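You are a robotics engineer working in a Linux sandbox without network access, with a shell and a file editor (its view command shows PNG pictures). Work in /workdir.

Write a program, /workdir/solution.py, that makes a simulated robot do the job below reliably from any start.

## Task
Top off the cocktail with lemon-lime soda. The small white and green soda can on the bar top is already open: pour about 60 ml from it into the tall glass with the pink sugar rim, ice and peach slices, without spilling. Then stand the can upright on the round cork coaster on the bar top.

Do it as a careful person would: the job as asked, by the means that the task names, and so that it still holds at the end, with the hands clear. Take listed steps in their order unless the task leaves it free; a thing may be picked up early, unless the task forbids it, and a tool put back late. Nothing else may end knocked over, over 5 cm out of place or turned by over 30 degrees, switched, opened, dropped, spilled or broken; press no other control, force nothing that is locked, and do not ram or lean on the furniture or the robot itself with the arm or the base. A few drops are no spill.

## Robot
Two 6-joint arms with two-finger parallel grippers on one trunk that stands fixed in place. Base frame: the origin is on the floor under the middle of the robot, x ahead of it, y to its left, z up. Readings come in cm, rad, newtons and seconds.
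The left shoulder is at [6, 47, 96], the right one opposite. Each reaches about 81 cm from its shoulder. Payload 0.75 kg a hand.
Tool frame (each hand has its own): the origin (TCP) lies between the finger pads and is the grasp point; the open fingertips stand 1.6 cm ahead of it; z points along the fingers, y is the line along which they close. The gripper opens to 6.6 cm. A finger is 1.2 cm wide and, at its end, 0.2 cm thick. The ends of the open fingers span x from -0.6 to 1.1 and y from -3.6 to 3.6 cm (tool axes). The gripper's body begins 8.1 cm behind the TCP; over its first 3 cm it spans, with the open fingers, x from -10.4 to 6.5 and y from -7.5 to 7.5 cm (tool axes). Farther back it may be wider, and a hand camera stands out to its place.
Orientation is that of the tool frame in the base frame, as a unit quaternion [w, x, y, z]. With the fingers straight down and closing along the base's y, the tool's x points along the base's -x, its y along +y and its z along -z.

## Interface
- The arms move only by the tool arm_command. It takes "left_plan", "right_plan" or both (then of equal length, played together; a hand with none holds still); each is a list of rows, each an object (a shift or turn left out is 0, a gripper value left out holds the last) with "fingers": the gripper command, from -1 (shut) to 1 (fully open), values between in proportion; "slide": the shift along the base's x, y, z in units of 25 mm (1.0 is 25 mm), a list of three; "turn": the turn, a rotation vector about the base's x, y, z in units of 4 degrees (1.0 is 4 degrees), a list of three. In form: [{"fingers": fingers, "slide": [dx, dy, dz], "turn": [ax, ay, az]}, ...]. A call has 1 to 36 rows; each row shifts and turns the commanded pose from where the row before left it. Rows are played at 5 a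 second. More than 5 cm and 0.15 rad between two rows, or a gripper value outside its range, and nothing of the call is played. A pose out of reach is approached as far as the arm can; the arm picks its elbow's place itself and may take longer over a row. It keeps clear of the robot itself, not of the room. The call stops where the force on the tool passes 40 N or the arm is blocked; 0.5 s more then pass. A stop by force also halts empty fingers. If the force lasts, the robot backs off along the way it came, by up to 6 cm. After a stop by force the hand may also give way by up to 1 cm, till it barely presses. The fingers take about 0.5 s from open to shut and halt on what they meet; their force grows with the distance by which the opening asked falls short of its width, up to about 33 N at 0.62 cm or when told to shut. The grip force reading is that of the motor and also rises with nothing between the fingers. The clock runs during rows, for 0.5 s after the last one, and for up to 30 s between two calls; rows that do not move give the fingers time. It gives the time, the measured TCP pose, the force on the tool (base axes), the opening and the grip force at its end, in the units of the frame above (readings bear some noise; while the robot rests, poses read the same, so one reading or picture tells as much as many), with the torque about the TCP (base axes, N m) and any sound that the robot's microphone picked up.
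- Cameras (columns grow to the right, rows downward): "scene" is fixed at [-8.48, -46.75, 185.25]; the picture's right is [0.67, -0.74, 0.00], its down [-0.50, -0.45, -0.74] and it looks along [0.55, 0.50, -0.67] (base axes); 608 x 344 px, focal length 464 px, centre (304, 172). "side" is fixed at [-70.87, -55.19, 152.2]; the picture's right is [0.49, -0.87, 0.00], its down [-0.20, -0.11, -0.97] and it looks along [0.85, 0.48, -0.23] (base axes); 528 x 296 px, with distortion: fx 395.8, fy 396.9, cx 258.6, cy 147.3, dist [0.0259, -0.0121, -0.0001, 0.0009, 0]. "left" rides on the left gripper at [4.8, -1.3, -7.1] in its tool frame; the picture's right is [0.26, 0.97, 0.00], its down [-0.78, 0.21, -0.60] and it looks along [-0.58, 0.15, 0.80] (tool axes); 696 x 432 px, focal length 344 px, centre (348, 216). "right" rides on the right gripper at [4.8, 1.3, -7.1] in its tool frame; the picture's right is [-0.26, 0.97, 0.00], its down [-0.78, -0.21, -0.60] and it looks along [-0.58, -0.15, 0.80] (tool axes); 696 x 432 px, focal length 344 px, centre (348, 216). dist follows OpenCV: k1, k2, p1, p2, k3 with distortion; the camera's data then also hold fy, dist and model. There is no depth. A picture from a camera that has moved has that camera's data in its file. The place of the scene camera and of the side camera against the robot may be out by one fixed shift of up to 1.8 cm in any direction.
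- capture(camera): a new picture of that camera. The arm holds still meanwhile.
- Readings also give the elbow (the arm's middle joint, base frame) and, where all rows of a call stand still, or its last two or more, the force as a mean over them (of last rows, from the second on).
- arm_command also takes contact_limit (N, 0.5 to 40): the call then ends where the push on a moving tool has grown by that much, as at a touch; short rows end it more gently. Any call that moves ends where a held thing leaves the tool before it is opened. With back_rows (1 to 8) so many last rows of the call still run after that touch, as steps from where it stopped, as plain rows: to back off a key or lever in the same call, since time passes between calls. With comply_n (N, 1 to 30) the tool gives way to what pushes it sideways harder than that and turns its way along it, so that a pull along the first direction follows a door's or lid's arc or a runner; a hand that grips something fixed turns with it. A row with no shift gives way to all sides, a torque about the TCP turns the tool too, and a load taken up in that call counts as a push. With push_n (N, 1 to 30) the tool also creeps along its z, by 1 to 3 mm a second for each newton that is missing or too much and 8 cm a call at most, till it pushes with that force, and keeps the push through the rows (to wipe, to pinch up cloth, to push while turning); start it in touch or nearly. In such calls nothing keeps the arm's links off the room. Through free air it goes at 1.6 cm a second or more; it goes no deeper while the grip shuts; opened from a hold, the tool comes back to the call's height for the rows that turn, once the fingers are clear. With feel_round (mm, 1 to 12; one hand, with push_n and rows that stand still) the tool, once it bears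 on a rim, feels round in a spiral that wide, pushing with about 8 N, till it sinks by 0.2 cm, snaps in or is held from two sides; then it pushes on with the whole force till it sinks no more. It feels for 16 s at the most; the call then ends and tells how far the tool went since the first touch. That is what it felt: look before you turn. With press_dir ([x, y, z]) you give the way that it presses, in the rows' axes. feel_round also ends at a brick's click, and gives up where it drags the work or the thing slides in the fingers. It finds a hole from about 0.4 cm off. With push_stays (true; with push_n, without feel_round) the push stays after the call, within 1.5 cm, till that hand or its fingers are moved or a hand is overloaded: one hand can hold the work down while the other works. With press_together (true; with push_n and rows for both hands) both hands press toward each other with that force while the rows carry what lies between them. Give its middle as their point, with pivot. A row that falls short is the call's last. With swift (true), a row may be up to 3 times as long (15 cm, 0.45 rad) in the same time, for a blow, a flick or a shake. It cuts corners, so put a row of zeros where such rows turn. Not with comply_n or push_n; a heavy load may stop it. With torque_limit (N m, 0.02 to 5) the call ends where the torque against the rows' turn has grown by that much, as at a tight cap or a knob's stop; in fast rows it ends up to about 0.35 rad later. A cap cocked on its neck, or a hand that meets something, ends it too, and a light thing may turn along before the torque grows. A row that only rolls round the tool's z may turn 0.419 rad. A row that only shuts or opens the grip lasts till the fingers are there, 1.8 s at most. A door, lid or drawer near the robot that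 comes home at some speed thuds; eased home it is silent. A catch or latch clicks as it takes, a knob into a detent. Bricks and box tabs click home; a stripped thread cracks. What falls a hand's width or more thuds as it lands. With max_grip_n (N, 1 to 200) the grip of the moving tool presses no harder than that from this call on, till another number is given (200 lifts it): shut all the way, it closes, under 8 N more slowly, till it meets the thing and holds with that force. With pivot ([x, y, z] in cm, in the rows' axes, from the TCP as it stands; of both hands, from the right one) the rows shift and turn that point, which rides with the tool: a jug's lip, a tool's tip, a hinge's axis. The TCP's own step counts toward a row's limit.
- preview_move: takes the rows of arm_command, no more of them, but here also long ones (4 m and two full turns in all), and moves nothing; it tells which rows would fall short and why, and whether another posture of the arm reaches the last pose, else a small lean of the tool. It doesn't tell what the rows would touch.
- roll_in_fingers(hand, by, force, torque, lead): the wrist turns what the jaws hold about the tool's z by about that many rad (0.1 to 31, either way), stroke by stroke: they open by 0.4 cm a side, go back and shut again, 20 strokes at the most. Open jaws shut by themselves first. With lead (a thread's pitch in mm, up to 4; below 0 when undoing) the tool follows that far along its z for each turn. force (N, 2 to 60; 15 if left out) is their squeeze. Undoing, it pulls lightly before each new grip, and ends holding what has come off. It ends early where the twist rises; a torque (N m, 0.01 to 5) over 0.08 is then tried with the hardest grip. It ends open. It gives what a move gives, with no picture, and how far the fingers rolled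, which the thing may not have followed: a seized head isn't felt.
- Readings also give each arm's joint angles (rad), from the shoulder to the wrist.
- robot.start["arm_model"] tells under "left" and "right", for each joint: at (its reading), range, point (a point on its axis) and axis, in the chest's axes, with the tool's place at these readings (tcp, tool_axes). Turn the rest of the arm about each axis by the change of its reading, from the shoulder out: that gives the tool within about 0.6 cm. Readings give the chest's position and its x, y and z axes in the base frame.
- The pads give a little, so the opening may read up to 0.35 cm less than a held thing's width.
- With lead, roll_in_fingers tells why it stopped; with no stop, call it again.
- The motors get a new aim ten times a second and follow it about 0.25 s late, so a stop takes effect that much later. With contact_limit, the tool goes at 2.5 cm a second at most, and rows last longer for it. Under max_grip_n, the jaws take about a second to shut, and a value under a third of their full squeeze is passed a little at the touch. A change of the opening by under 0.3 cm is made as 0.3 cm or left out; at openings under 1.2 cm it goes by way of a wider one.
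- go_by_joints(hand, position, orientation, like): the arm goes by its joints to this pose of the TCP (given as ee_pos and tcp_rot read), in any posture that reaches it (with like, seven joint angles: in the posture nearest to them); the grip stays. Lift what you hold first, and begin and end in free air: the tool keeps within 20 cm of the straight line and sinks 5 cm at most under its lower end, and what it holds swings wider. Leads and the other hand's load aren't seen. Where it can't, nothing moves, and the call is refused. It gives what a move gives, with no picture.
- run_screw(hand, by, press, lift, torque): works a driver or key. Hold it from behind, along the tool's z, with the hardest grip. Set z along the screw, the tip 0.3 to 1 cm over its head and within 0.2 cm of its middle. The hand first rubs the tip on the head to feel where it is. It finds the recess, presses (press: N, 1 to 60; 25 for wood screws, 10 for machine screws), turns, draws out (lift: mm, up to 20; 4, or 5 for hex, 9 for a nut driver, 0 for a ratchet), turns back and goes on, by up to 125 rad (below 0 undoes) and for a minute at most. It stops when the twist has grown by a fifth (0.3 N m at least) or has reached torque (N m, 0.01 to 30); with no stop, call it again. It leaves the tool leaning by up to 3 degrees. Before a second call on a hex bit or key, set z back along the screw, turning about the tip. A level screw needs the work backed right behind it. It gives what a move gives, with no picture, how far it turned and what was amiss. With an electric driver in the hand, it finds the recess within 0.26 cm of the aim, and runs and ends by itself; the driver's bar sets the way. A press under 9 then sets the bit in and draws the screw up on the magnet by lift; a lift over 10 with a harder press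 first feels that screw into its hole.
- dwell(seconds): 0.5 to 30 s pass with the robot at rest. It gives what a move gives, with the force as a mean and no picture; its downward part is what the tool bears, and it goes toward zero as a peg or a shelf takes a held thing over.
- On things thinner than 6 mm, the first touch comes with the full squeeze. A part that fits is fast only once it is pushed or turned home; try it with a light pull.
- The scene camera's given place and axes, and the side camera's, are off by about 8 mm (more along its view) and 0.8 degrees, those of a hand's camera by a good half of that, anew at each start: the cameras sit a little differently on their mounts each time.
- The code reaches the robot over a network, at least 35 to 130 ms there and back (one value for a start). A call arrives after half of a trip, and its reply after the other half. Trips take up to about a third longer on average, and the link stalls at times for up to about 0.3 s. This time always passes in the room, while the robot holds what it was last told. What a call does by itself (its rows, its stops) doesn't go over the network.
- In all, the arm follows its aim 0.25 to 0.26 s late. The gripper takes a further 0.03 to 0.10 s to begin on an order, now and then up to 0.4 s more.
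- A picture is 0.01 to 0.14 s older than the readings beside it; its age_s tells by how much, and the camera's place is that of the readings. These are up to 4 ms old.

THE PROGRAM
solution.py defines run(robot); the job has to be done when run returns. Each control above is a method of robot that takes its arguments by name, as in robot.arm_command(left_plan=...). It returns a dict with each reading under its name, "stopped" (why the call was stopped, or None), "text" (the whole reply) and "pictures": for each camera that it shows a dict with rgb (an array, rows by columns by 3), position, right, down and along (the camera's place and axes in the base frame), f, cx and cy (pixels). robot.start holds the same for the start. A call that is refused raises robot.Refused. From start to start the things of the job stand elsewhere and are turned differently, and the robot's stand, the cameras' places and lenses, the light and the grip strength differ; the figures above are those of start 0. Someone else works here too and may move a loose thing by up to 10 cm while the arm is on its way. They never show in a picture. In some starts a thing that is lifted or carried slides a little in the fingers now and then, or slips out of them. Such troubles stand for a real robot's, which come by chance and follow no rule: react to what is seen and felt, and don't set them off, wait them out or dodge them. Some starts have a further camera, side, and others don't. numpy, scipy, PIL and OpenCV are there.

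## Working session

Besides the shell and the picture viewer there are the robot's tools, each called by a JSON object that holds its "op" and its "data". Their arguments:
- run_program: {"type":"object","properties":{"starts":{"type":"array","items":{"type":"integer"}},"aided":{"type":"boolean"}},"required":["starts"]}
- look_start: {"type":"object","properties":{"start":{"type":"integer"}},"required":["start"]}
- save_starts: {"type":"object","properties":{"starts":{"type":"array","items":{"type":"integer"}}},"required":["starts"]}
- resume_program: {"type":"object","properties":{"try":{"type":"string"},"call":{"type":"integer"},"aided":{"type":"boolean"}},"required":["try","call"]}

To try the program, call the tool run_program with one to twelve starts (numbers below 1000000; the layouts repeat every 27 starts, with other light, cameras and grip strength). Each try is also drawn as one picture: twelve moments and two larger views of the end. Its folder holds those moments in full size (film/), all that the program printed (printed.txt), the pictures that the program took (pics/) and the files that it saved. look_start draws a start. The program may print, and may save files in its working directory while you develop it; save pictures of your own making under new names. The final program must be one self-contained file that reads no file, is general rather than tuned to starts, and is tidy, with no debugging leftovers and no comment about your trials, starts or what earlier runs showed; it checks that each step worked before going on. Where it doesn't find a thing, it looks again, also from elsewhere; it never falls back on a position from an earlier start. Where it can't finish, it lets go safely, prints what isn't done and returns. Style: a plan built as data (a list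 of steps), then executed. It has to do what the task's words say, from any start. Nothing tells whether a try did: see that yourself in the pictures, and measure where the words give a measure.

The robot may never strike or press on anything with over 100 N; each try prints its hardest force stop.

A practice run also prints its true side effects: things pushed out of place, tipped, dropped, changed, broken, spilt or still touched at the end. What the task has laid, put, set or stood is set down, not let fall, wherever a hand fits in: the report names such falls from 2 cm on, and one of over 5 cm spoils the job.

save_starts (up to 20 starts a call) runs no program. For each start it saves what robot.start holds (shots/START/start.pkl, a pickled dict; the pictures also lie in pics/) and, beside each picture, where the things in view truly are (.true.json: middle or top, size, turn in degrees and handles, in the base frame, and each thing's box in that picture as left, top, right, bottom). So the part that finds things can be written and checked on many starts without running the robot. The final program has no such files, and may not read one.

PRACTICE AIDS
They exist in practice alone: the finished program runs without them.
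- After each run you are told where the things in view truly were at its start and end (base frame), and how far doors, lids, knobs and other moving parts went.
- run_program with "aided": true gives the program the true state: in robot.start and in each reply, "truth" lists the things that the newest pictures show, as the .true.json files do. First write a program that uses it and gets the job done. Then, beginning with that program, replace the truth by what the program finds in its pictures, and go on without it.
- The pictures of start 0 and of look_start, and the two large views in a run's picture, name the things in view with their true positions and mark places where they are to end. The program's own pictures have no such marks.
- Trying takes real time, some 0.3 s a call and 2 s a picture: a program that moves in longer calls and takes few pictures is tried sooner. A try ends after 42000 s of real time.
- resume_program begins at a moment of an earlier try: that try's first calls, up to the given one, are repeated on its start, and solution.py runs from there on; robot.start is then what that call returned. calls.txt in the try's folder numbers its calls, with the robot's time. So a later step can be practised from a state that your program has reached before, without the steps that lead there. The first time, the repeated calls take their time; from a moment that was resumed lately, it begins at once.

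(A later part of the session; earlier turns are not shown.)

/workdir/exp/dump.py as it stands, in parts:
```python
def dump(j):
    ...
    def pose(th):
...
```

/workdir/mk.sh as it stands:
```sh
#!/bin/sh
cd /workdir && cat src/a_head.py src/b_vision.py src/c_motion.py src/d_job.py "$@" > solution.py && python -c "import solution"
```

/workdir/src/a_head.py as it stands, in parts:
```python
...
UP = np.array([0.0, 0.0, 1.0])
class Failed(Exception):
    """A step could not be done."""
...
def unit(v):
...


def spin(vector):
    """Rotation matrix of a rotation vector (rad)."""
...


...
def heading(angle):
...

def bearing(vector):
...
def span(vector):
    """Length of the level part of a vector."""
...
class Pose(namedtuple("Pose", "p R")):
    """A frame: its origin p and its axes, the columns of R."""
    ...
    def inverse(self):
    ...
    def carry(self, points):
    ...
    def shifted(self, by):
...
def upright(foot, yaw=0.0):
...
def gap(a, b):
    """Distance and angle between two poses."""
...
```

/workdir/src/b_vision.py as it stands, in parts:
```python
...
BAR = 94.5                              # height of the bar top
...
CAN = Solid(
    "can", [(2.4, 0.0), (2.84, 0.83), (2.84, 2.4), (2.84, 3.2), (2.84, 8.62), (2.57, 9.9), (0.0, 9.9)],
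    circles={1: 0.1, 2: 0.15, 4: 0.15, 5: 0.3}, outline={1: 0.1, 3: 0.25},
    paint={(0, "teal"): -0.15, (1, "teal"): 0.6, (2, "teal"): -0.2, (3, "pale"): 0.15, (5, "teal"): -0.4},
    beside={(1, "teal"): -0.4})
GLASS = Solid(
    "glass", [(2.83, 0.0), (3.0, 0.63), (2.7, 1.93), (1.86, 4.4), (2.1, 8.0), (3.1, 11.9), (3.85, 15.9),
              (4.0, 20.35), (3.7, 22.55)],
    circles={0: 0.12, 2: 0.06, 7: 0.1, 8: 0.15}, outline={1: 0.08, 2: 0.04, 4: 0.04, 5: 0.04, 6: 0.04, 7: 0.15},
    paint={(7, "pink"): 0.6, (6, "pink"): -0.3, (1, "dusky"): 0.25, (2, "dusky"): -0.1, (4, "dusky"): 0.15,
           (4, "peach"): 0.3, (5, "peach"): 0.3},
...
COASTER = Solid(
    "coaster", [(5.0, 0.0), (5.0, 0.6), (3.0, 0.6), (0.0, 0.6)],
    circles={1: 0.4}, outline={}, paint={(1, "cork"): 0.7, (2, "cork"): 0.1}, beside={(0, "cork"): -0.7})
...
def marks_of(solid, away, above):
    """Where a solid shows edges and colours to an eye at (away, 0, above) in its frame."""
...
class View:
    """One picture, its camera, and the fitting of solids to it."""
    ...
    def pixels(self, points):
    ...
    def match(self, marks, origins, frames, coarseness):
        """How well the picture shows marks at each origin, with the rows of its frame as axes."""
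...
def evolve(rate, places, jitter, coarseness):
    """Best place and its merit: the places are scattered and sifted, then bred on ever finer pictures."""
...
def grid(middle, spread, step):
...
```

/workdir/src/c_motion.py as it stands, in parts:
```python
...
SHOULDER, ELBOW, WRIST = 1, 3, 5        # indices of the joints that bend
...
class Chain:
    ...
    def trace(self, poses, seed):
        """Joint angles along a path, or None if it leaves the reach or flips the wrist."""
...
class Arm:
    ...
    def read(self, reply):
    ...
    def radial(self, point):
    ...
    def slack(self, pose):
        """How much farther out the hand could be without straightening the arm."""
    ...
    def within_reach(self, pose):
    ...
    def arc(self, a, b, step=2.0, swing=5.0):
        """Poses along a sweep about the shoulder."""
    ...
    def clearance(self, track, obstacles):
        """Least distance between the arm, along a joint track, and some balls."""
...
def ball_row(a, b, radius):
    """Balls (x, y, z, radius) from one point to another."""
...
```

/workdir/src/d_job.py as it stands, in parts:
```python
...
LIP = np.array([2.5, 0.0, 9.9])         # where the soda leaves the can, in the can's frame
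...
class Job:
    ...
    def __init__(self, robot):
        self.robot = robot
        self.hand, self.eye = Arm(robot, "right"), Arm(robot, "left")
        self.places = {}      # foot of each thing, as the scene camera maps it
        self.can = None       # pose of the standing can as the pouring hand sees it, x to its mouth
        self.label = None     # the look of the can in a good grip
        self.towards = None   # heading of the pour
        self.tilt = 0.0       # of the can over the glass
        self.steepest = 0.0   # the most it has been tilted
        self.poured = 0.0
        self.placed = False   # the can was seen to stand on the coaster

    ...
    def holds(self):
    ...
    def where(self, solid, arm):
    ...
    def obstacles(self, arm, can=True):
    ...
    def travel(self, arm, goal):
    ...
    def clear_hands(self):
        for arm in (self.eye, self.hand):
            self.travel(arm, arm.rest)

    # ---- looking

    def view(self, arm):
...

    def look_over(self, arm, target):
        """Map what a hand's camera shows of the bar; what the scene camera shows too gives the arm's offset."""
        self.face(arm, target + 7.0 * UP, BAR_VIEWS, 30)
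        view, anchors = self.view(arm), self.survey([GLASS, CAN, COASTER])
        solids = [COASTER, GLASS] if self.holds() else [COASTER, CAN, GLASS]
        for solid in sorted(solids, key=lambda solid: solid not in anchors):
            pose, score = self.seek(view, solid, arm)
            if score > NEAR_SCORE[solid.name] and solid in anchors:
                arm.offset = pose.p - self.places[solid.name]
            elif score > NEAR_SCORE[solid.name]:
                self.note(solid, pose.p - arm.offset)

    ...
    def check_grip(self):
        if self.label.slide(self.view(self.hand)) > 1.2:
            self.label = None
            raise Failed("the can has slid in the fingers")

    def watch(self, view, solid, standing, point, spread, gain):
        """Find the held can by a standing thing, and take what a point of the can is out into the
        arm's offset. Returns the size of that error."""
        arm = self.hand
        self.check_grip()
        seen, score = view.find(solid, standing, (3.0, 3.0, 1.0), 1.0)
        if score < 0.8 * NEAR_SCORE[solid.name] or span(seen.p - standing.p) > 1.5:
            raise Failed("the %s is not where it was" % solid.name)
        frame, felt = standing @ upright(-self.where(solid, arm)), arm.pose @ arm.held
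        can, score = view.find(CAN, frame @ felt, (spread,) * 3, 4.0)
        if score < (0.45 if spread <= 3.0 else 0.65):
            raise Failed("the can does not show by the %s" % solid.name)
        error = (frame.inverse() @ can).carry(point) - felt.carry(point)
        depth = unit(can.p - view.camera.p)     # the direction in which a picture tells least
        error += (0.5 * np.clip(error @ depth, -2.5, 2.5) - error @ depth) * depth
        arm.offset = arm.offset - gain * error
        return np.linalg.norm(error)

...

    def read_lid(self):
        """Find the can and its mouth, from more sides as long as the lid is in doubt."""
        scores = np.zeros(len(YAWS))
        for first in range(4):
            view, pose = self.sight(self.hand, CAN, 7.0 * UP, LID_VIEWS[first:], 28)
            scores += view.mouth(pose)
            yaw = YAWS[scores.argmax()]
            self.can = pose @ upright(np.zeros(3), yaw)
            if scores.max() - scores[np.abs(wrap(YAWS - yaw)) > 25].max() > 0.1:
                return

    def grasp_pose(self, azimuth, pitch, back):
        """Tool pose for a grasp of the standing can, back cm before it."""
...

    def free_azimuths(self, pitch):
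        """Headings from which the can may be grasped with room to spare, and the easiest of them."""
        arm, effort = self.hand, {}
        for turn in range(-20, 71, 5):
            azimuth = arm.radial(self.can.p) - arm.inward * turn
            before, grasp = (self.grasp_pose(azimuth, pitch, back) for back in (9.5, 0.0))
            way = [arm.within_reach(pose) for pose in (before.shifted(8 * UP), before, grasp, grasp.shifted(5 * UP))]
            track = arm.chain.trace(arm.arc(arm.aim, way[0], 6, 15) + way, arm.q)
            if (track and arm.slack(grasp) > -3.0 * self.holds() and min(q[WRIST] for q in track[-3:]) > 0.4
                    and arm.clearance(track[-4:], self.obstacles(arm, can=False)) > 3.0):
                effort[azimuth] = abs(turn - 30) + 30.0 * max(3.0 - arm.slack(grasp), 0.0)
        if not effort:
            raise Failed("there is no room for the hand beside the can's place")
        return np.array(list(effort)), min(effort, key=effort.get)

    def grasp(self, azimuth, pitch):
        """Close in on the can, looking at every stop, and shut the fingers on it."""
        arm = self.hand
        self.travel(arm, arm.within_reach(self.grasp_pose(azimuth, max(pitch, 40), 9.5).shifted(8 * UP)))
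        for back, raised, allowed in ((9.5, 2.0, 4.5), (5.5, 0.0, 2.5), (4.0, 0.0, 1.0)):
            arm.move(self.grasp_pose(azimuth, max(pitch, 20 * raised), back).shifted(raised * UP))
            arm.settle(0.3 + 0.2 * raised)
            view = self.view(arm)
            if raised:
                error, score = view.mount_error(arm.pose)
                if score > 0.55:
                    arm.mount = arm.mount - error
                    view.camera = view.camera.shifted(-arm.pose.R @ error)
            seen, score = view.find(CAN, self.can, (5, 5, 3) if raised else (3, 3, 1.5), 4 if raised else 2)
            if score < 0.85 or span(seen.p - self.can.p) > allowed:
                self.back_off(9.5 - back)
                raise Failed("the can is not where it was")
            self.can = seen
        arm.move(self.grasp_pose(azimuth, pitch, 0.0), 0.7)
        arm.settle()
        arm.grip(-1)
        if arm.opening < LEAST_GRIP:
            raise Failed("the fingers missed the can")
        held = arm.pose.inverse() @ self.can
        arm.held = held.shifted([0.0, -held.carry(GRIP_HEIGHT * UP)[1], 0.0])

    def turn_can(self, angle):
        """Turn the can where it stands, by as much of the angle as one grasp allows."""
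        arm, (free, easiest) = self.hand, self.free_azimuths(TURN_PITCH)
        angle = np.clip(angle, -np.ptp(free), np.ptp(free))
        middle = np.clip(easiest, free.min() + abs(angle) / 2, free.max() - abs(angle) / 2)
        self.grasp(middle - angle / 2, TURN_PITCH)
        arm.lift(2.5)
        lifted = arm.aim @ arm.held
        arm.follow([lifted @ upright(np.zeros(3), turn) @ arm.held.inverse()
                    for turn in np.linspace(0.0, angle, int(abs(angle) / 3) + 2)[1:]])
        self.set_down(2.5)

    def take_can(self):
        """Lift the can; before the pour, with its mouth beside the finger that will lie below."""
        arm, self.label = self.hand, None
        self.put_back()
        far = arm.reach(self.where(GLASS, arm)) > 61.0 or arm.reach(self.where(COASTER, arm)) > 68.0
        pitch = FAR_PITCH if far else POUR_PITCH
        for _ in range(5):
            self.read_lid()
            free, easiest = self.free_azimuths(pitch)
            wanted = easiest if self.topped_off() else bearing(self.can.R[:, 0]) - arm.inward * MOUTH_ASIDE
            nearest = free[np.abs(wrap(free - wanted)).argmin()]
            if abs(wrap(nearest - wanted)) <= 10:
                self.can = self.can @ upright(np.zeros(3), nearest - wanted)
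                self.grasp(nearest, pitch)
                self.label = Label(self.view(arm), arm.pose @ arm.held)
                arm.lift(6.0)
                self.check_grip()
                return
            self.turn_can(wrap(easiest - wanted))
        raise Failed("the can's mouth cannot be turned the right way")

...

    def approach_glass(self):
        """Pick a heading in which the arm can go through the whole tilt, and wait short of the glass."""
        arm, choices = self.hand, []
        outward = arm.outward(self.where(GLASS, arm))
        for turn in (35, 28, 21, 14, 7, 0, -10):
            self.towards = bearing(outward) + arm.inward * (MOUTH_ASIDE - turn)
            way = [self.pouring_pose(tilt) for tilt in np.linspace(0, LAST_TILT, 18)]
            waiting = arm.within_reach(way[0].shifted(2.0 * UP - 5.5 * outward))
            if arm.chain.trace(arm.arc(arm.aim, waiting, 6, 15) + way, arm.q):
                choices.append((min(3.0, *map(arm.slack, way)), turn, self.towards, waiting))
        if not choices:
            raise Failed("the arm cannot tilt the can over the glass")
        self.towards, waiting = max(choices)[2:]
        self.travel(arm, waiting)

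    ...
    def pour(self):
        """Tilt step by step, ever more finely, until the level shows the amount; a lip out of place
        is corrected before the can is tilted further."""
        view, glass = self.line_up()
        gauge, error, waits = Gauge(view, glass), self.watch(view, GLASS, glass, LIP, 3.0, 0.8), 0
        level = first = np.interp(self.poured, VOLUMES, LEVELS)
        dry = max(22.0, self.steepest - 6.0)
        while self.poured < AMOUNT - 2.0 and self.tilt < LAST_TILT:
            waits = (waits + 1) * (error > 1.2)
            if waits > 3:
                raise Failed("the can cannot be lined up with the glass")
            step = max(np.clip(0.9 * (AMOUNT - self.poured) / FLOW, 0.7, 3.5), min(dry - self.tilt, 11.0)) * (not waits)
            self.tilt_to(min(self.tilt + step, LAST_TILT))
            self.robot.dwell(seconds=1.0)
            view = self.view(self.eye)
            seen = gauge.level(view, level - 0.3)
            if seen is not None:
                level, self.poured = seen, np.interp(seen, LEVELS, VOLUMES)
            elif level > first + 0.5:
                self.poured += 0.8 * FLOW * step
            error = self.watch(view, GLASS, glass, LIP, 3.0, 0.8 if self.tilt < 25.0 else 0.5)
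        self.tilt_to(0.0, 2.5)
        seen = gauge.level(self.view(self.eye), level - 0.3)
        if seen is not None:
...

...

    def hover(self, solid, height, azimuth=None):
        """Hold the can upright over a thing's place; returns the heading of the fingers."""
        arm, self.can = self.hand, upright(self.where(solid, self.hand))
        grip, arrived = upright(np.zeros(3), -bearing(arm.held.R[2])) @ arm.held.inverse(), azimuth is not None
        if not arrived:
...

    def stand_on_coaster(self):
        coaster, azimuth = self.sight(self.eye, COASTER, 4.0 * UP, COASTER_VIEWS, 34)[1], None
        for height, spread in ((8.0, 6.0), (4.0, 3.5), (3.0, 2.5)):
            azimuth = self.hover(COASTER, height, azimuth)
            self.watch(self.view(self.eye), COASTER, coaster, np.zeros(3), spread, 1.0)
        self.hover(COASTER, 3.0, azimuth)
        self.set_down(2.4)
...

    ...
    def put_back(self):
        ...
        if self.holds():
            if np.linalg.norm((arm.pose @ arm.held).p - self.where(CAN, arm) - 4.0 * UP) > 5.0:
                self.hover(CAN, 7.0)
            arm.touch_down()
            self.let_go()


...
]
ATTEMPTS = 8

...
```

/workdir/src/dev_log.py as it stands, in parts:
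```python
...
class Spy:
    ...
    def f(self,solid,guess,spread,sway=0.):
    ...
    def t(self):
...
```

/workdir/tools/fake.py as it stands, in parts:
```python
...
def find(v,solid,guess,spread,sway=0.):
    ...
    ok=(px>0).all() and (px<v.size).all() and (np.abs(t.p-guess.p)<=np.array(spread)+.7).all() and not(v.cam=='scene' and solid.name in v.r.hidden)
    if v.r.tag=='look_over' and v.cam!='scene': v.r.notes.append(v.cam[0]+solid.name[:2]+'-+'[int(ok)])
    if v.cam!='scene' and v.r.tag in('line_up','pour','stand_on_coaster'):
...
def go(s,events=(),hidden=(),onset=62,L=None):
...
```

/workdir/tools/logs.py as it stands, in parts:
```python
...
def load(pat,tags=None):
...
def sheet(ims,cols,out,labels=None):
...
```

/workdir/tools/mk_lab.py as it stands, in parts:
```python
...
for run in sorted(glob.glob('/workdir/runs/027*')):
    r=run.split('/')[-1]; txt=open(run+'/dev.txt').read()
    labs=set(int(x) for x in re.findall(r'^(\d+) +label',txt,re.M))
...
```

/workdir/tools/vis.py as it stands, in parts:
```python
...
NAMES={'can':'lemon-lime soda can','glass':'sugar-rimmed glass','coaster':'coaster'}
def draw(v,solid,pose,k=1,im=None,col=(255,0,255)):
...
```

View /workdir/view/a.png

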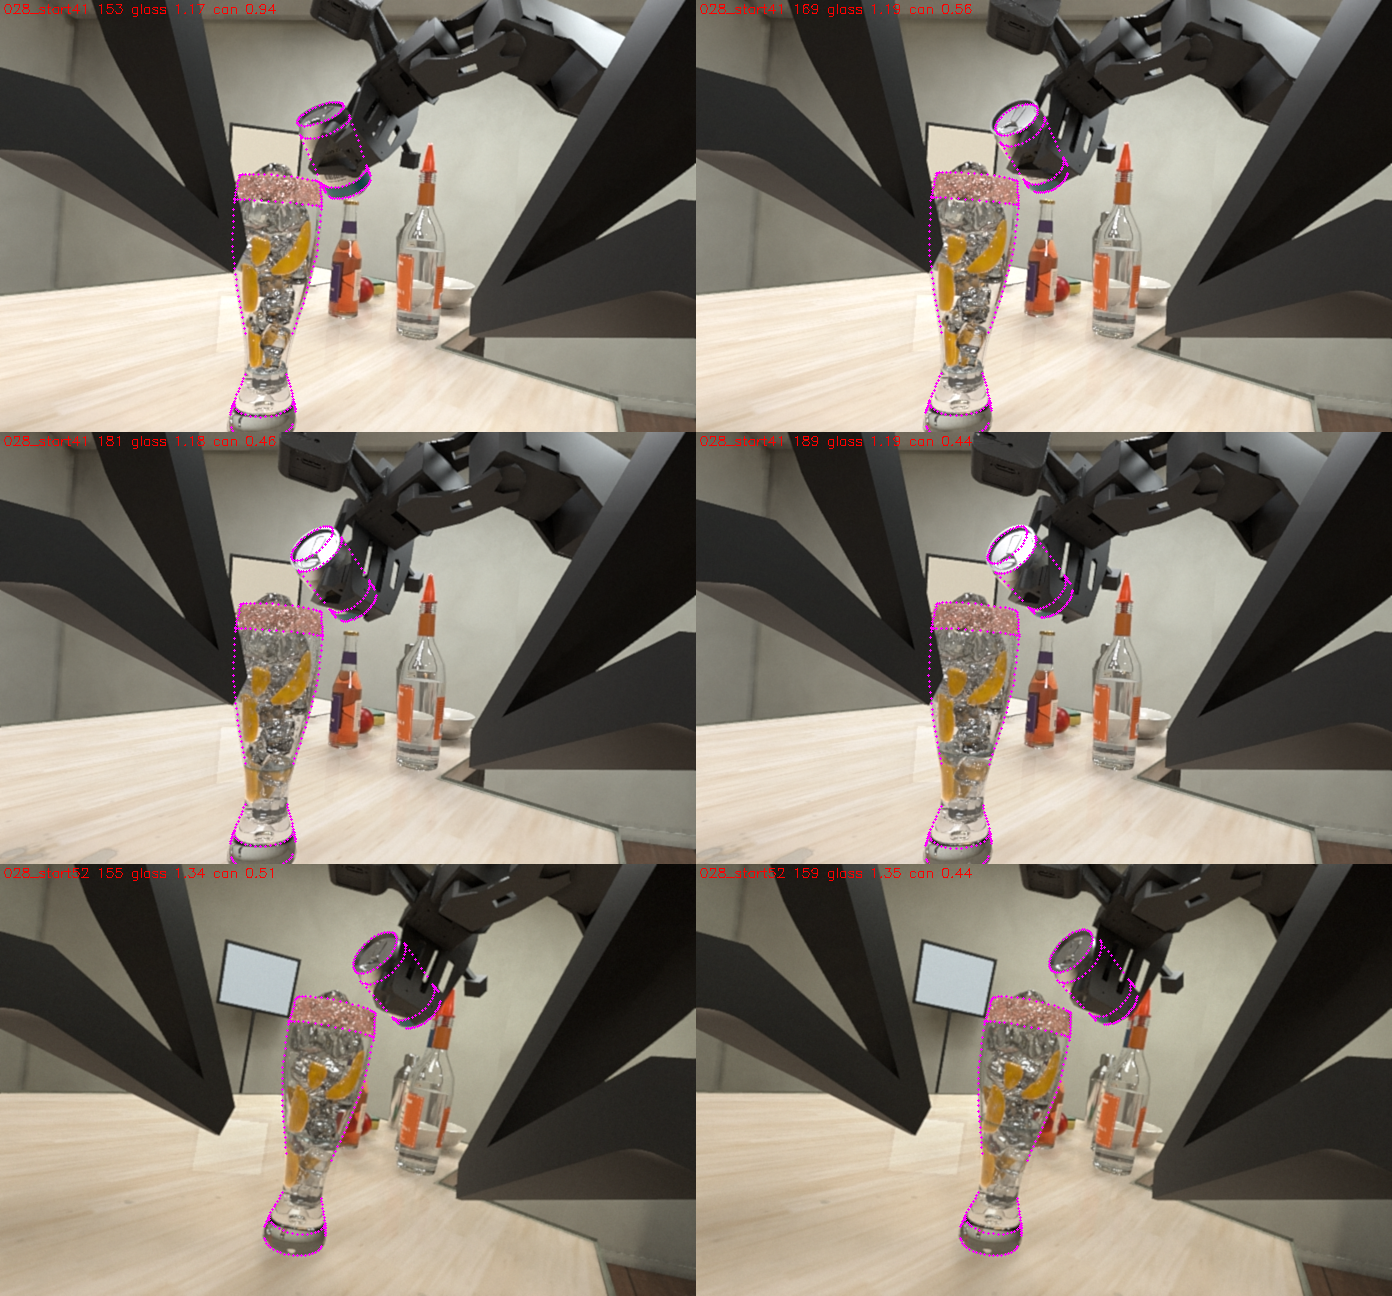

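```bash
cd /workdir/tools && cat > t_depth.py <<'EOF'
from vis import *
import re,glob
R=[]
for run in sorted(glob.glob('/workdir/runs/02[3478]*')):
    r=run.split('/')[-1]; st=None
    for e in load(r):
        if e['tag'] not in('pour','line_up') or e['cam']=='scene': continue
        g=[f for f in e['fits'] if f[0]=='glass']; c=[f for f in e['fits'] if f[0]=='can']
        if not(g and c) or e['tag']!='pour': continue
        G=Pose(*g[-1][3]); C=Pose(*c[-1][1]); cam=Pose(*c[-1][-1]); t=e['truth'].get(NAMES['can']); tg=e['truth'].get(NAMES['glass'])
        if t is None or tg is None: continue
        err=G.inverse().carry(C.carry(4.95*UP))-(np.array(t['centre'])-np.r_[tg['centre'][:2],BAR])
        d=G.R.T@unit(C.p-cam.p); a=err@d
        R.append((t['tilt'],c[-1][2],a,np.linalg.norm(err-a*d),int(r[:3]),int(r[9:])))
R=np.array(R)
for lo,hi in ((0,.5),(.5,.6),(.6,.7),(.7,.8),(.8,.9),(.9,1),(1,2)):
    x=R[(R[:,1]>=lo)&(R[:,1]<hi)]; print(lo,hi,len(x),'tilt %.0f depth mean %.2f sd %.2f max %.2f lateral mean %.2f max %.2f'%(x[:,0].mean(),x[:,2].mean(),x[:,2].std(),np.abs(x[:,2]).max(),x[:,3].mean(),x[:,3].max()))
for lo,hi in ((0,6),(6,17),(17,30),(30,45),(45,58),(58,90)):
    x=R[(R[:,0]>=lo)&(R[:,0]<hi)]; print(lo,hi,len(x),'score mean %.2f min %.2f depth mean %.2f sd %.2f max %.2f'%(x[:,1].mean(),x[:,1].min(),x[:,2].mean(),x[:,2].std(),np.abs(x[:,2]).max()))
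print('kinematic drift per pour (x,y,z): total, and from tilt>=22')
for run in sorted(glob.glob('/workdir/runs/02[3478]*')):
    rows=[]
    for l in open(run+'/dev.txt'):
        m=re.search(r'WATCH tilt (\d+) .*true err \[(.*?)\] -> \[(.*?)\]',l)
        if m: rows.append((int(m[1]),np.array(m[2].split(),float),np.array(m[3].split(),float)))
    tot=np.zeros(3); late=np.zeros(3); worst=0
    for a,b in zip(rows,rows[1:]):
        if b[0]>0 and b[0]>=a[0]:
            tot+=b[1]-a[2]; worst=max(worst,span(b[1]) if b[0]>22 else 0)
            if a[0]>=22: late+=b[1]-a[2]
        elif a[0]>40: break
    print(run[-12:],tot,late,'worst %.1f'%worst)
EOF
python t_depth.py
```

```text
0 0.5 19 tilt 73 depth mean 0.23 sd 2.81 max 10.99 lateral mean 0.74 max 8.50
0.5 0.6 37 tilt 63 depth mean 0.16 sd 1.39 max 3.71 lateral mean 0.35 max 0.74
0.6 0.7 57 tilt 50 depth mean 0.03 sd 1.31 max 4.89 lateral mean 0.32 max 0.98
0.7 0.8 81 tilt 39 depth mean 0.01 sd 1.41 max 4.12 lateral mean 0.37 max 0.95
0.8 0.9 86 tilt 41 depth mean -0.09 sd 1.04 max 4.24 lateral mean 0.36 max 1.01
0.9 1 85 tilt 36 depth mean -0.24 sd 0.53 max 1.64 lateral mean 0.30 max 0.86
1 2 29 tilt 37 depth mean -0.17 sd 0.39 max 1.09 lateral mean 0.26 max 0.47
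0 6 1 score mean 1.07 min 1.07 depth mean -0.02 sd 0.00 max 0.02
6 17 27 score mean 0.97 min 0.81 depth mean -0.28 sd 0.61 max 1.64
17 30 67 score mean 0.80 min 0.31 depth mean -0.62 sd 1.55 max 10.99
30 45 106 score mean 0.82 min 0.53 depth mean 0.07 sd 1.39 max 4.24
45 58 87 score mean 0.88 min 0.58 depth mean 0.02 sd 1.02 max 4.89
58 90 106 score mean 0.64 min 0.36 depth mean 0.19 sd 1.04 max 2.67
kinematic drift per pour (x,y,z): total, and from tilt>=22
/023_start10 [-1.48 -0.91  0.17] [ 0.04 -0.1   0.1 ] worst 0.4
/023_start26 [0.04 3.47 0.45] [-0.71  1.21 -0.07] worst 1.6
s/023_start3 [-0.17 -0.21  0.01] [-0.12  0.04  0.09] worst 1.6
s/023_start4 [-0.31 -0.23  0.4 ] [-0.07 -0.07  0.22] worst 0.5
s/023_start7 [-0.33  0.46  0.28] [-0.36 -0.03  0.25] worst 0.5
s/023_start9 [-0.53  1.8  -0.79] [-0.3   1.01 -0.7 ] worst 0.5
024_start117 [-0.09  0.14  0.16] [-0.05  0.09  0.13] worst 1.7
024_start144 [-0.17  0.11  0.53] [-0.12  0.13  0.47] worst 1.7
024_start171 [-0.36  0.16  0.2 ] [-0.09  0.17  0.22] worst 1.6
/024_start36 [-0.2   0.26  0.33] [-0.03  0.18  0.18] worst 0.4
/024_start63 [-0.38  0.36  0.43] [-0.3   0.42  0.13] worst 0.5
/024_start90 [0. 0. 0.] [0. 0. 0.] worst 0.0
/027_start33 [-0.07 -0.25 -0.07] [ 0.03 -0.22  0.07] worst 0.9
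/027_start41 [0. 0. 0.] [0. 0. 0.] worst 0.0
/027_start46 [-0.01 -0.18  0.08] [ 0.04 -0.08  0.18] worst 1.0
/027_start47 [-0.11 -0.19  0.11] [ 0.01 -0.01  0.04] worst 0.4
s/027_start8 [-0.04  0.32  0.34] [0.1  0.18 0.37] worst 1.2
/027_start90 [-0.1   0.15  0.26] [-0.03  0.19  0.32] worst 1.3
/028_start41 [-0.28 -0.54  0.23] [-0.19 -0.33  0.44] worst 1.2
/028_start52 [-0.23 -0.1   0.09] [-0.09 -0.11  0.22] worst 0.9
/028_start71 [ 0.49 -0.59 -0.76] [ 0.39 -0.55 -0.46] worst 2.2
/028_start90 [0. 0. 0.] [0. 0. 0.] worst 0.0
```

```bash
cd /workdir/tools && cat > t_depth2.py <<'EOF'
from vis import *
import re,glob,pickle
R=[]
for run in sorted(glob.glob('/workdir/runs/02[3478]*')):
    r=run.split('/')[-1]; st=None
    for e in load(r):
        if e['tag']!='pour' or e['cam']=='scene': continue
        g=[f for f in e['fits'] if f[0]=='glass']; c=[f for f in e['fits'] if f[0]=='can']
        if not(g and c): continue
        G=Pose(*g[-1][3]); C=Pose(*c[-1][1]); cam=Pose(*c[-1][-1]); t=e['truth'].get(NAMES['can']); tg=e['truth'].get(NAMES['glass'])
        if t is None or tg is None: continue
        true=G.carry(np.array(t['centre'])-np.r_[tg['centre'][:2],BAR])
        d=unit(C.p-cam.p); a=(C.carry(4.95*UP)-true)@d
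        R.append(dict(run=r,n=e['n'],pic=e['pic'],fit=c[-1],true=true,tilt=t['tilt'],a=a))
pickle.dump(R,open('/tmp/pour.pkl','wb'))
ims=[];lab=[]
for x in [x for x in R if abs(x['a'])>1.8][::2][:20]:
    v=View(x['pic']); v.camera=Pose(*x['fit'][-1]); C=Pose(*x['fit'][1]); im=draw(v,CAN,C,3); u=v.pixels(C.carry(4.95*UP))*3
    ims.append(cv2.getRectSubPix(im,(380,380),(float(u[0]),float(u[1])))[::-1,::-1]); lab.append('%s %d s%.2f d%.1f t%d'%(x['run'],x['n'],x['fit'][2],x['a'],x['tilt']))
sheet(ims,5,'a',lab)
EOF
python t_depth2.py
```

```text
(no output)
```

View /workdir/view/a.png

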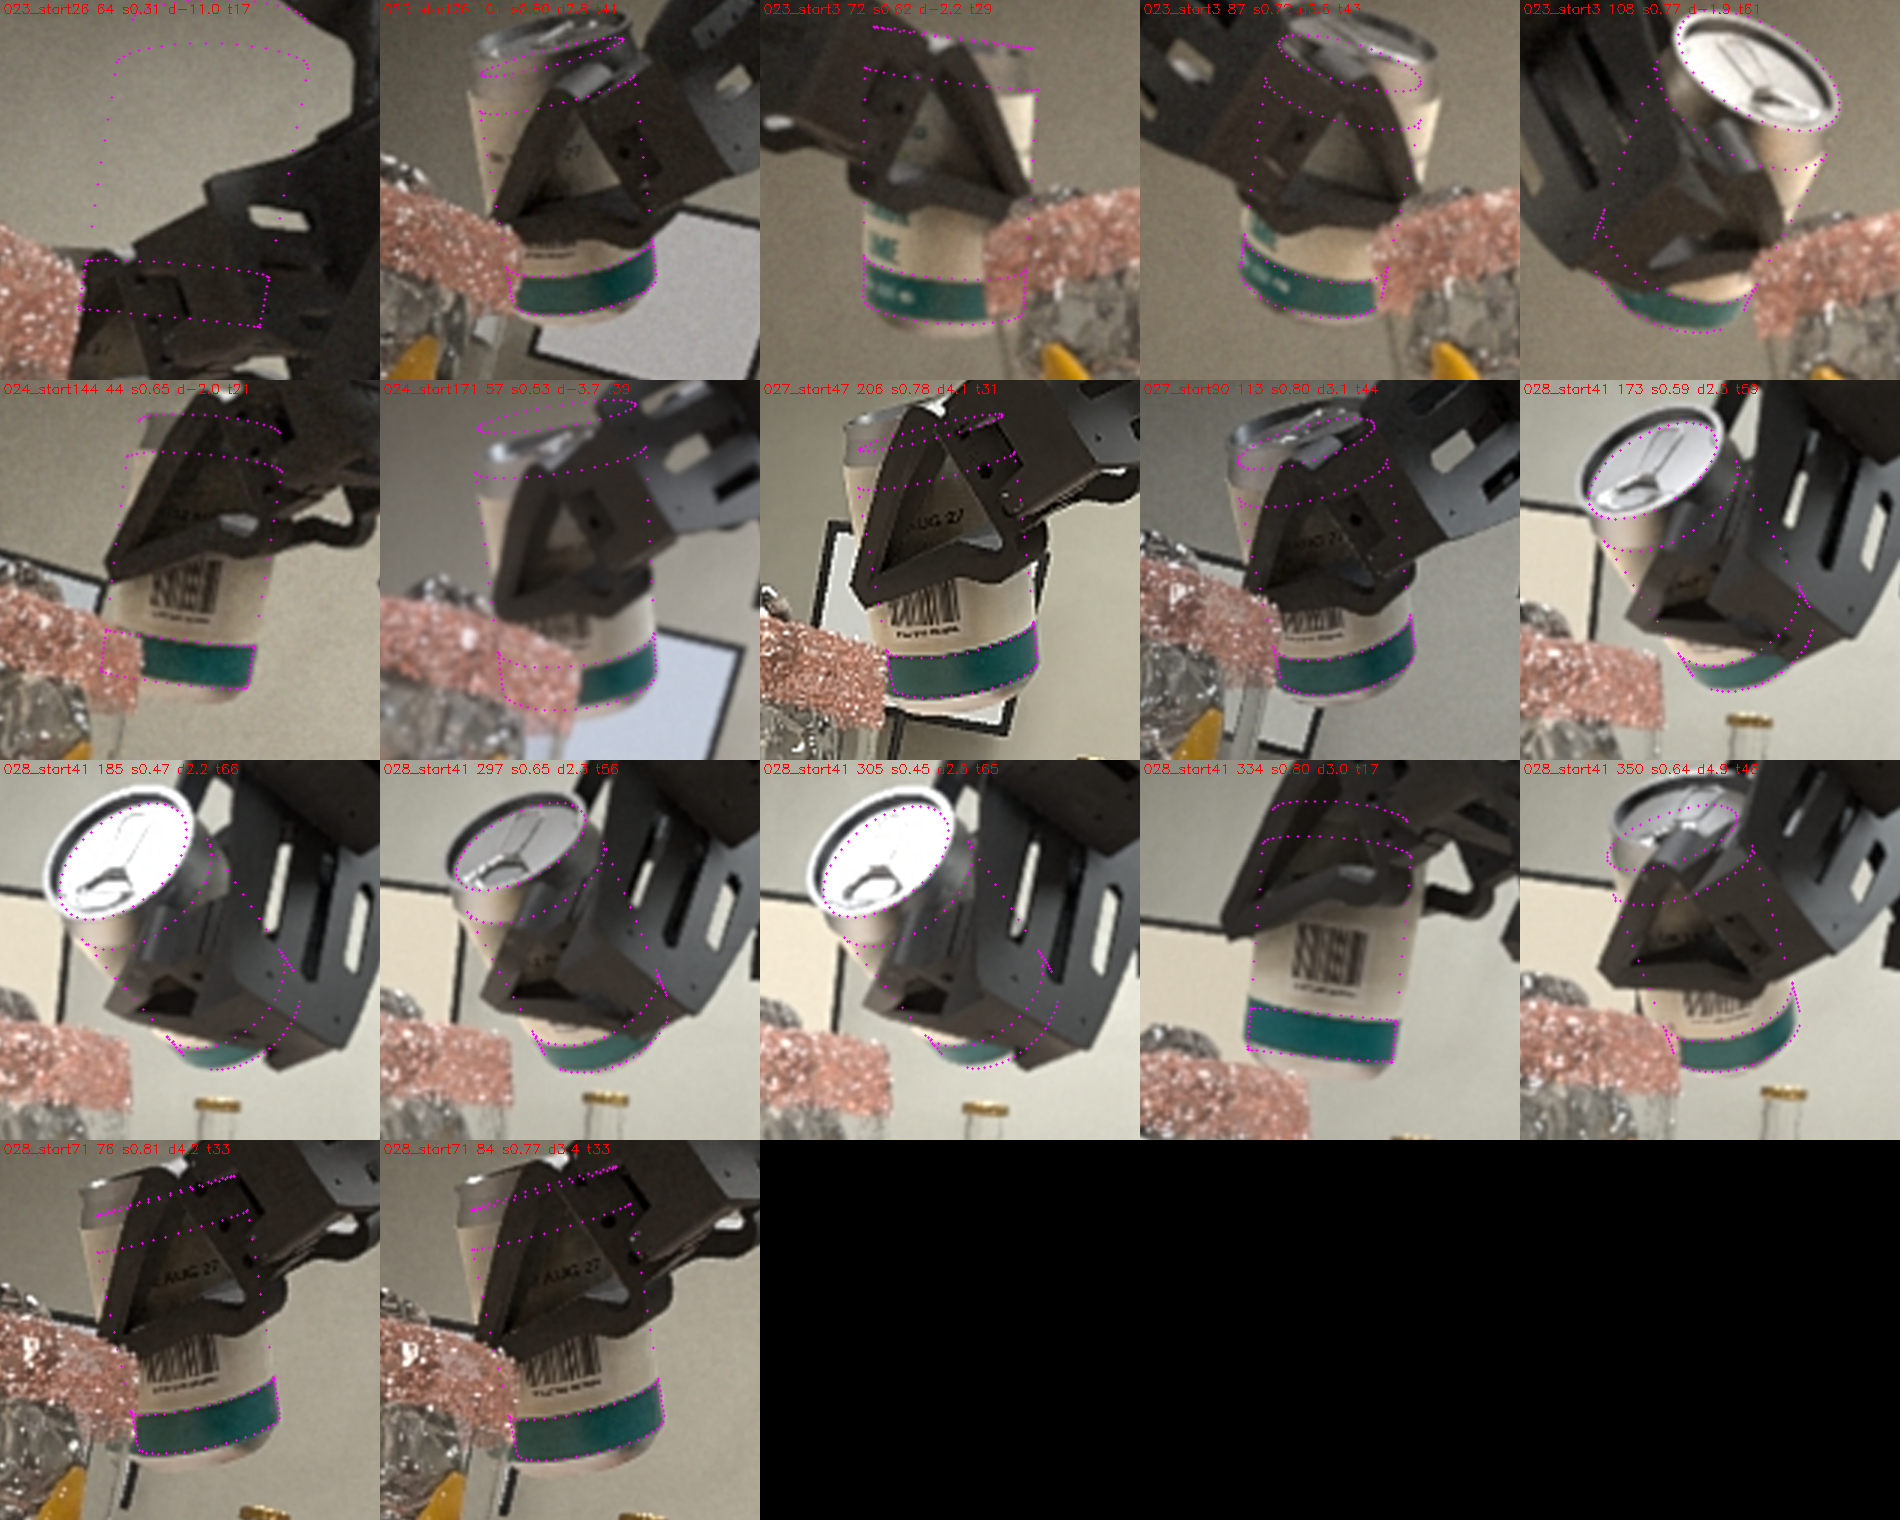

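```bash
cd /workdir/tools && cat > t_depth3.py <<'EOF'
from vis import *
import pickle
R=pickle.load(open('/tmp/pour.pkl','rb'))
def find(self, solid, guess, spread, sway, pull):
    def rate(places, coarseness):
        feet, tips = places[:, :3], places[:, 3:]
        axes = unit(guess.R[:, 2] + np.radians(sway) * tips @ guess.R[:, :2].T)
        above = ((self.camera.p - feet) * axes).sum(axis=1, keepdims=True)
        front = self.camera.p - feet - above * axes
        marks = marks_of(solid, np.median(np.linalg.norm(front, axis=1)), np.median(above))
        frames = np.stack([unit(front), np.cross(axes, unit(front)), axes], axis=1)
        stray = np.maximum(np.abs(feet - guess.p) - spread, 0.0).sum(axis=1)+pull*((feet-guess.p)**2).sum(1)
        return self.match(marks, feet, frames, coarseness) - stray - 0.01 * (tips ** 2).sum(axis=1)
    step = max(0.3, (np.prod(np.maximum(spread, 0.5)) / 1200) ** (1 / 3))
    places = np.pad(grid(guess.p, spread, step), ((0, 0), (0, 2)))
    best, score = evolve(rate, places, np.r_[np.minimum(spread, step / 4), 0.5, 0.5], step / 3)
    return Pose(best[:3], guess.R @ spin(np.radians(sway) * np.array([-best[4], best[3], 0.0]))), score
rnd=np.random.default_rng(0); R=[x for i,x in enumerate(R) if abs(x['a'])<6 and (abs(x['a'])>1.2 or i%6==0)]
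V=[(2.,0.),(2.,.01),(2.,.02),(2.,.04)][int(sys.argv[1])::2]; out={k:[] for k in V}
for x in R:
    v=View(x['pic']); v.camera=Pose(*x['fit'][-1]); g=Pose(*x['fit'][3]); d=unit(x['true']-v.camera.p); g=g.shifted(x['true']-g.carry(4.95*UP)); n=rnd.normal(size=3)*.4; g=g.shifted(n)
    for k in V:
        p,s=find(v,CAN,g,(k[0],)*3,4.,k[1]); e=p.carry(4.95*UP)-x['true']; out[k].append((e@d,np.linalg.norm(e-(e@d)*d),s,abs(x['a'])>1.2,n@d))
for k,r in out.items():
    r=np.array(r)
    for bad in (1,0):
        q=r[r[:,3]==bad]; print(k,'bad' if bad else 'good',len(q),'depth rms %.2f max %.2f lateral %.2f max %.2f'%(np.sqrt((q[:,0]**2).mean()),np.abs(q[:,0]).max(),q[:,1].mean(),q[:,1].max()),'follows guess %.2f'%np.polyfit(q[:,4],q[:,0],1)[0])
EOF
time (python t_depth3.py 0 > /tmp/s0 & python t_depth3.py 1 > /tmp/s1; wait); cat /tmp/s0 /tmp/s1
```

```text
(2.0, 0.0) bad 78 depth rms 1.47 max 3.12 lateral 0.42 max 0.86 follows guess 0.46
(2.0, 0.0) good 48 depth rms 0.55 max 1.59 lateral 0.29 max 0.78 follows guess -0.25
(2.0, 0.02) bad 78 depth rms 0.78 max 1.61 lateral 0.41 max 1.02 follows guess 1.09
(2.0, 0.02) good 48 depth rms 0.36 max 0.92 lateral 0.28 max 0.77 follows guess 0.19
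(2.0, 0.01) bad 78 depth rms 0.92 max 1.83 lateral 0.41 max 1.02 follows guess 0.79
(2.0, 0.01) good 48 depth rms 0.39 max 0.97 lateral 0.28 max 0.77 follows guess 0.11
(2.0, 0.04) bad 78 depth rms 0.65 max 1.37 lateral 0.40 max 0.98 follows guess 1.04
(2.0, 0.04) good 48 depth rms 0.31 max 0.68 lateral 0.28 max 0.77 follows guess 0.34
real	3m54.604s
user	6m11.990s
sys	0m17.912s
```

```bash
cd /workdir && python - <<'EOF'
p='src/d_job.py'; s=open(p).read()
def rep(a,b):
    global s
    assert s.count(a)==1,(s.count(a),a); s=s.replace(a,b)
rep("self.label.slide(self.view(self.hand)) > 1.2:","self.label.slide(self.view(self.hand)) > 2.0:")
rep('''        if score < (0.45 if spread <= 3.0 else 0.65):
            raise Failed("the can does not show by the %s" % solid.name)
''','''        if score < 0.65 and self.tilt > 0.0:    # the finger and its shade hide the can; the readings have to do
            return 0.0
        if score < 0.65:
            raise Failed("the can does not show by the %s" % solid.name)
''')
rep('''        error += (0.5 * np.clip(error @ depth, -2.5, 2.5) - error @ depth) * depth
''','''        trust = np.interp(score, (0.8, 0.95), (0.0, 0.6))
        error += (trust * np.clip(error @ depth, -2.5, 2.5) - error @ depth) * depth
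''')
rep("error = self.watch(view, GLASS, glass, LIP, 3.0, 0.8 if","error = self.watch(view, GLASS, glass, LIP, 2.0, 0.8 if")
a=s.index('    def free_azimuths'); b=s.index('    def grasp(self')
s=s[:a]+'''    def free_azimuths(self, pitch):
        """Headings from which the can may be grasped with room to spare, and the easiest of them."""
        arm, effort, room = self.hand, {}, {}
        for turn in range(-20, 71, 5):
            azimuth = arm.radial(self.can.p) - arm.inward * turn
            before, grasp = (self.grasp_pose(azimuth, pitch, back) for back in (9.5, 0.0))
            way = [arm.within_reach(pose) for pose in (before.shifted(8 * UP), before, grasp, grasp.shifted(5 * UP))]
            track = arm.chain.trace(arm.arc(arm.aim, way[0], 6, 15) + way, arm.q)
            if track and arm.slack(grasp) > -3.0 * self.holds() and min(q[WRIST] for q in track[-3:]) > 0.4:
                room[azimuth] = arm.clearance(track[-4:], self.obstacles(arm, can=False))
                effort[azimuth] = abs(turn - 30) + 30.0 * max(3.0 - arm.slack(grasp), 0.0)
        needed = np.clip(max(room.values(), default=0.0) - 1.0, 0.5, 3.0)
        free = [azimuth for azimuth in room if room[azimuth] > needed]
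        if not free:
            raise Failed("there is no room for the hand beside the can's place")
        return np.array(free), min(free, key=effort.get)

'''+s[b:]
rep('''        held = arm.pose.inverse() @ self.can
''','''        self.taken, held = arm.aim, arm.pose.inverse() @ self.can
''')
rep('''        self.label = None     # the look''','''        self.taken = None     # pose of the hand when it took the can
        self.label = None     # the look''')
rep('''            if np.linalg.norm((arm.pose @ arm.held).p - self.where(CAN, arm) - 4.0 * UP) > 5.0:
                self.hover(CAN, 7.0)
''','''            if gap(arm.aim, self.taken)[0] > 8.0:
                self.travel(arm, arm.within_reach(self.taken.shifted(7.0 * UP)))
''')
rep('''    def hover(self, solid, height, azimuth=None):
        """Hold the can upright over a thing's place; returns the heading of the fingers."""
        arm, self.can = self.hand, upright(self.where(solid, self.hand))''','''    def hover(self, height, azimuth):
        """Hold the can upright over the coaster; returns the heading of the fingers, chosen if it is None."""
        arm, self.can = self.hand, upright(self.where(COASTER, self.hand))''')
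rep("self.hover(COASTER, height, azimuth)","self.hover(height, azimuth)")
rep("self.hover(COASTER, 3.0, azimuth)","self.hover(3.0, azimuth)")
rep('''        for arm in (self.eye, self.hand):
            self.travel(arm, arm.rest)

    # ---- looking''','''        for arm in (self.eye, self.hand):
            if arm.held is None:
                self.travel(arm, arm.rest)

    # ---- looking''')
rep("ATTEMPTS = 8","ATTEMPTS = 10")
open(p,'w').write(s)
EOF
./mk.sh; cat tools/layouts.py; cat > tools/fake2.py <<'EOF'
"""Disturbances in the kinematic fake."""
from fake import *
import copy
def at(tag,k,fn):
    c=[0]
    def e(r,a):
        if r.tag==tag:
            c[0]+=1
            if c[0]>=k: return fn(r,a)
    return e
def move(name,rnd):
    def f(r,a):
        if name=='can' and any(x.held is not None for x in r.arms.values()): return
        for _ in range(200):
            t=r.things[name]; p=t.p+rnd.uniform(5,10)*heading(rnd.uniform(0,360))
            if all(span(p-o.p)>11 for n,o in r.things.items() if n!=name) and (np.linalg.norm(r.other[:,:2]-p[:2],axis=1)-r.other[:,3]).min()>8 and all(x.clearance([x.q],ball_row(p+2*UP,p+(21 if name=='glass' else 7)*UP,4.2))>2 for x in r.arms.values()): break
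        r.things[name]=Pose(p,t.R); r.notes.append('MOVE'+name+str(np.round((p-t.p)[:2]))); return True
    return f
def slide(r,a):
    if a.held is None: return
    a.held=a.held.shifted(-3*a.held.R[:,2]); r.notes.append('SLIDE'); return True
def slip(r,a):
    if a.held is None: return
    c=r.things['can']; p=np.r_[c.p[:2],BAR]
    if span(p-r.things['glass'].p)<10: return
    r.things['can']=upright(p,bearing(c.R[:,0])+20); a.held=None; a.opening=0; r.notes.append('SLIP'); return True
part=int(sys.argv[1]); rnd=np.random.default_rng(int(sys.argv[2])*2+part)
for s in range(part,27,2):
    kind=rnd.choice(sys.argv[3].split(','))
    if kind in('can','glass','coaster'):
        tag=rnd.choice({'can':['look_over','read_lid','grasp'],'glass':['look_over','read_lid','grasp','approach_glass','line_up'],'coaster':['grasp','pour','stand_on_coaster']}[kind]); ev=at(tag,rnd.integers(1,4),move(kind,rnd))
    else:
        tag=rnd.choice(['turn_can','take_can','approach_glass','pour','stand_on_coaster']); ev=at(tag,rnd.integers(1,3),{'slide':slide,'slip':slip}[kind])
    print(kind,tag,end=': ')
    try: go(s,[ev])
    except Exception as e: import traceback; traceback.print_exc(file=sys.stdout)
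EOF
cd tools; sed -i "s/v.r.notes.append(v.cam\[0\]+solid.name\[:2\]+'-+'\[int(ok)\])/ok or v.r.notes.append(v.cam[0]+solid.name[:2]+'-')/" fake.py
(python fake2.py 0 0 can,glass,coaster > /tmp/f0 2>&1 & python fake2.py 1 0 can,glass,coaster > /tmp/f1 2>&1; wait; cat /tmp/f0 /tmp/f1 | cut -c1-330)
```

```text
import pickle, json, glob, numpy as np
REL={'vodka':(1.6,-35.6,4.1,34),'schnapps':(6.6,-45.8,4,34.3),'bellini':(17.1,-34.3,3,23),'plain':(18.6,24.7,4,22.6),'bucket':(9.1,42.2,10,12),'straws':(5.7,62.1,5,21)}
def layout(s):
    T={}
    for f in glob.glob(f'/workdir/shots/{s}/pics/*.true.json'):
        for t in json.load(open(f))['things']: T.setdefault(t['name'],t)
    foot=lambda n: np.r_[T[n]['centre'][:2],94.5]
    g=foot('sugar-rimmed glass'); a=np.radians(T['sugar-rimmed glass']['yaw']-90); c,sn=np.cos(a),np.sin(a)
    other={k:(g+[c*x-sn*y,sn*x+c*y,0],r,h) for k,(x,y,r,h) in REL.items()}
    return dict(glass=g,can=foot('lemon-lime soda can'),mouth=T['lemon-lime soda can']['yaw'],coaster=foot('coaster'),other=other,start=pickle.load(open(f'/workdir/shots/{s}/start.pkl','rb')))
coaster pour: 0 r 144s off 0.0 T T rel136 d32 MOVEcoaster[5. 1.] | elbow 0.69(look_o) bar 1.79(let_go) 
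can look_over: 2 r 125s off 0.0 lco- MOVEcan[-7. -6.] T rel136 d32 | elbow 0.58(look_o) jump -0.30(approa) 
coaster stand_on_coaster: 4 r 149s off 0.0 T T rel134 d32 MOVEcoaster[ 4. -9.] |  ['Setback: the coaster is not where it was.']
glass approach_glass: 6 r 69s off 14.8 T MOVEglass[9. 2.] | bar 2.48(let_go) visgl 9.10(line_u) farglF 0.00(line_u) ['Setback: the arm cannot tilt the can over the glass.', 'Setback: the arm cannot tilt the can over the glass.', 'Setback: the arm cannot tilt the can over the glass.', 'Setback: the arm cannot tilt the can over th
coaster stand_on_coaster: 8 l 115s off 0.0 rel136 d33 MOVEcoaster[ 5. -8.] | elbow 0.55(stand_) arm 4.79(stand_) bar 1.79(let_go) glass 3.28(pour) visco 9.62(stand_) ['Setback: the coaster is not where it was.']
can look_over: 10 r 144s off 0.0 T T rel136 d32 |  
can grasp: 12 r 125s off 0.0 T MOVEcan[ 1. -6.] T rel136 d32 |  ['Setback: the can is not where it was.']
glass look_over: 14 r 101s off 0.0 MOVEglass[ 1. -8.] rel136 d32 |  
coaster grasp: 16 r 122s off 0.0 T MOVEcoaster[-9. -1.] rel136 d32 | visco 9.24(stand_) 
glass grasp: 18 r 57s off 21.3 T MOVEglass[1. 6.] |  ['Setback: the arm cannot tilt the can over the glass.', 'Setback: the arm cannot tilt the can over the glass.', 'Setback: the arm cannot tilt the can over the glass.', 'Setback: the arm cannot tilt the can over the glass.', 'Setback: the arm cannot tilt the can over the glass
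glass approach_glass: 20 r 121s off 0.0 T rel136 d32 |  
coaster grasp: 22 r 121s off 0.0 T MOVEcoaster[-5. -9.] rel136 d32 | visco 8.58(stand_) 
can read_lid: 24 r 19s off 27.7 MOVEcan[-7.  1.] |  ['Setback: the right arm has no clear viewpoint.', 'Setback: the right arm has no clear viewpoint.', 'Setback: the right arm has no clear viewpoint.', 'Setback: the right arm has no clear viewpoint.', 'Setback: the right arm has no clear viewpoint.', 'Setback: the right arm has
coaster stand_on_coaster: 26 r 117s off 0.0 T rel136 d32 MOVEcoaster[-1. -6.] | glass 3.27(turn_c) 
glass grasp: 1 r 120s off 0.0 T MOVEglass[ 5. -2.] rel136 d33 | glass 3.27(pour) 
coaster grasp: 3 l 122s off 0.0 T MOVEcoaster[ 3. -6.] rel136 d32 | elbow 0.63(grasp) 
can read_lid: 5 r 121s off 0.0 T MOVEcan[ 0. -5.] rel136 d32 |  
glass line_up: 7 r 129s off 0.2 T MOVEglass[ 2. -6.] rel138 d36 | elbow 0.62(stand_) things 2.02(pour) bar 1.79(let_go) glass 0.76(line_u) 
can look_over: 9 r 93s off 0.0 MOVEcan[-5.  3.] rel136 d32 |  
glass line_up: 11 r 102s off 0.0 MOVEglass[ 0. -6.] rel127 d32 | bar 1.79(let_go) 
can look_over: 13 r 122s off 0.0 MOVEcan[10. -2.] T rel136 d32 | elbow 0.65(look_o) 
glass look_over: 15 r 98s off 0.0 MOVEglass[-1.  8.] rel136 d33 | elbow 0.74(look_o) glass 3.27(pour) 
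coaster grasp: 17 r 97s off 0.0 lco- MOVEcoaster[6. 5.] rel136 d32 | elbow 0.71(stand_) visco 8.47(stand_) 
coaster pour: 19 r 113s off 0.0 T rel136 d32 MOVEcoaster[-7. -6.] | visco 7.71(stand_) 
coaster stand_on_coaster: 21 r 152s off 0.0 T T rel136 d32 MOVEcoaster[-7.  2.] | elbow 0.68(look_o) ['Setback: the coaster is not where it was.']
can read_lid: 23 r 96s off 0.0 MOVEcan[ 5. -7.] rel136 d32 | jump -0.33(approa) 
can read_lid: 25 r 141s off 0.0 T T MOVEcan[ 2. -5.] rel136 d32 | elbow 0.69(look_o) 
```

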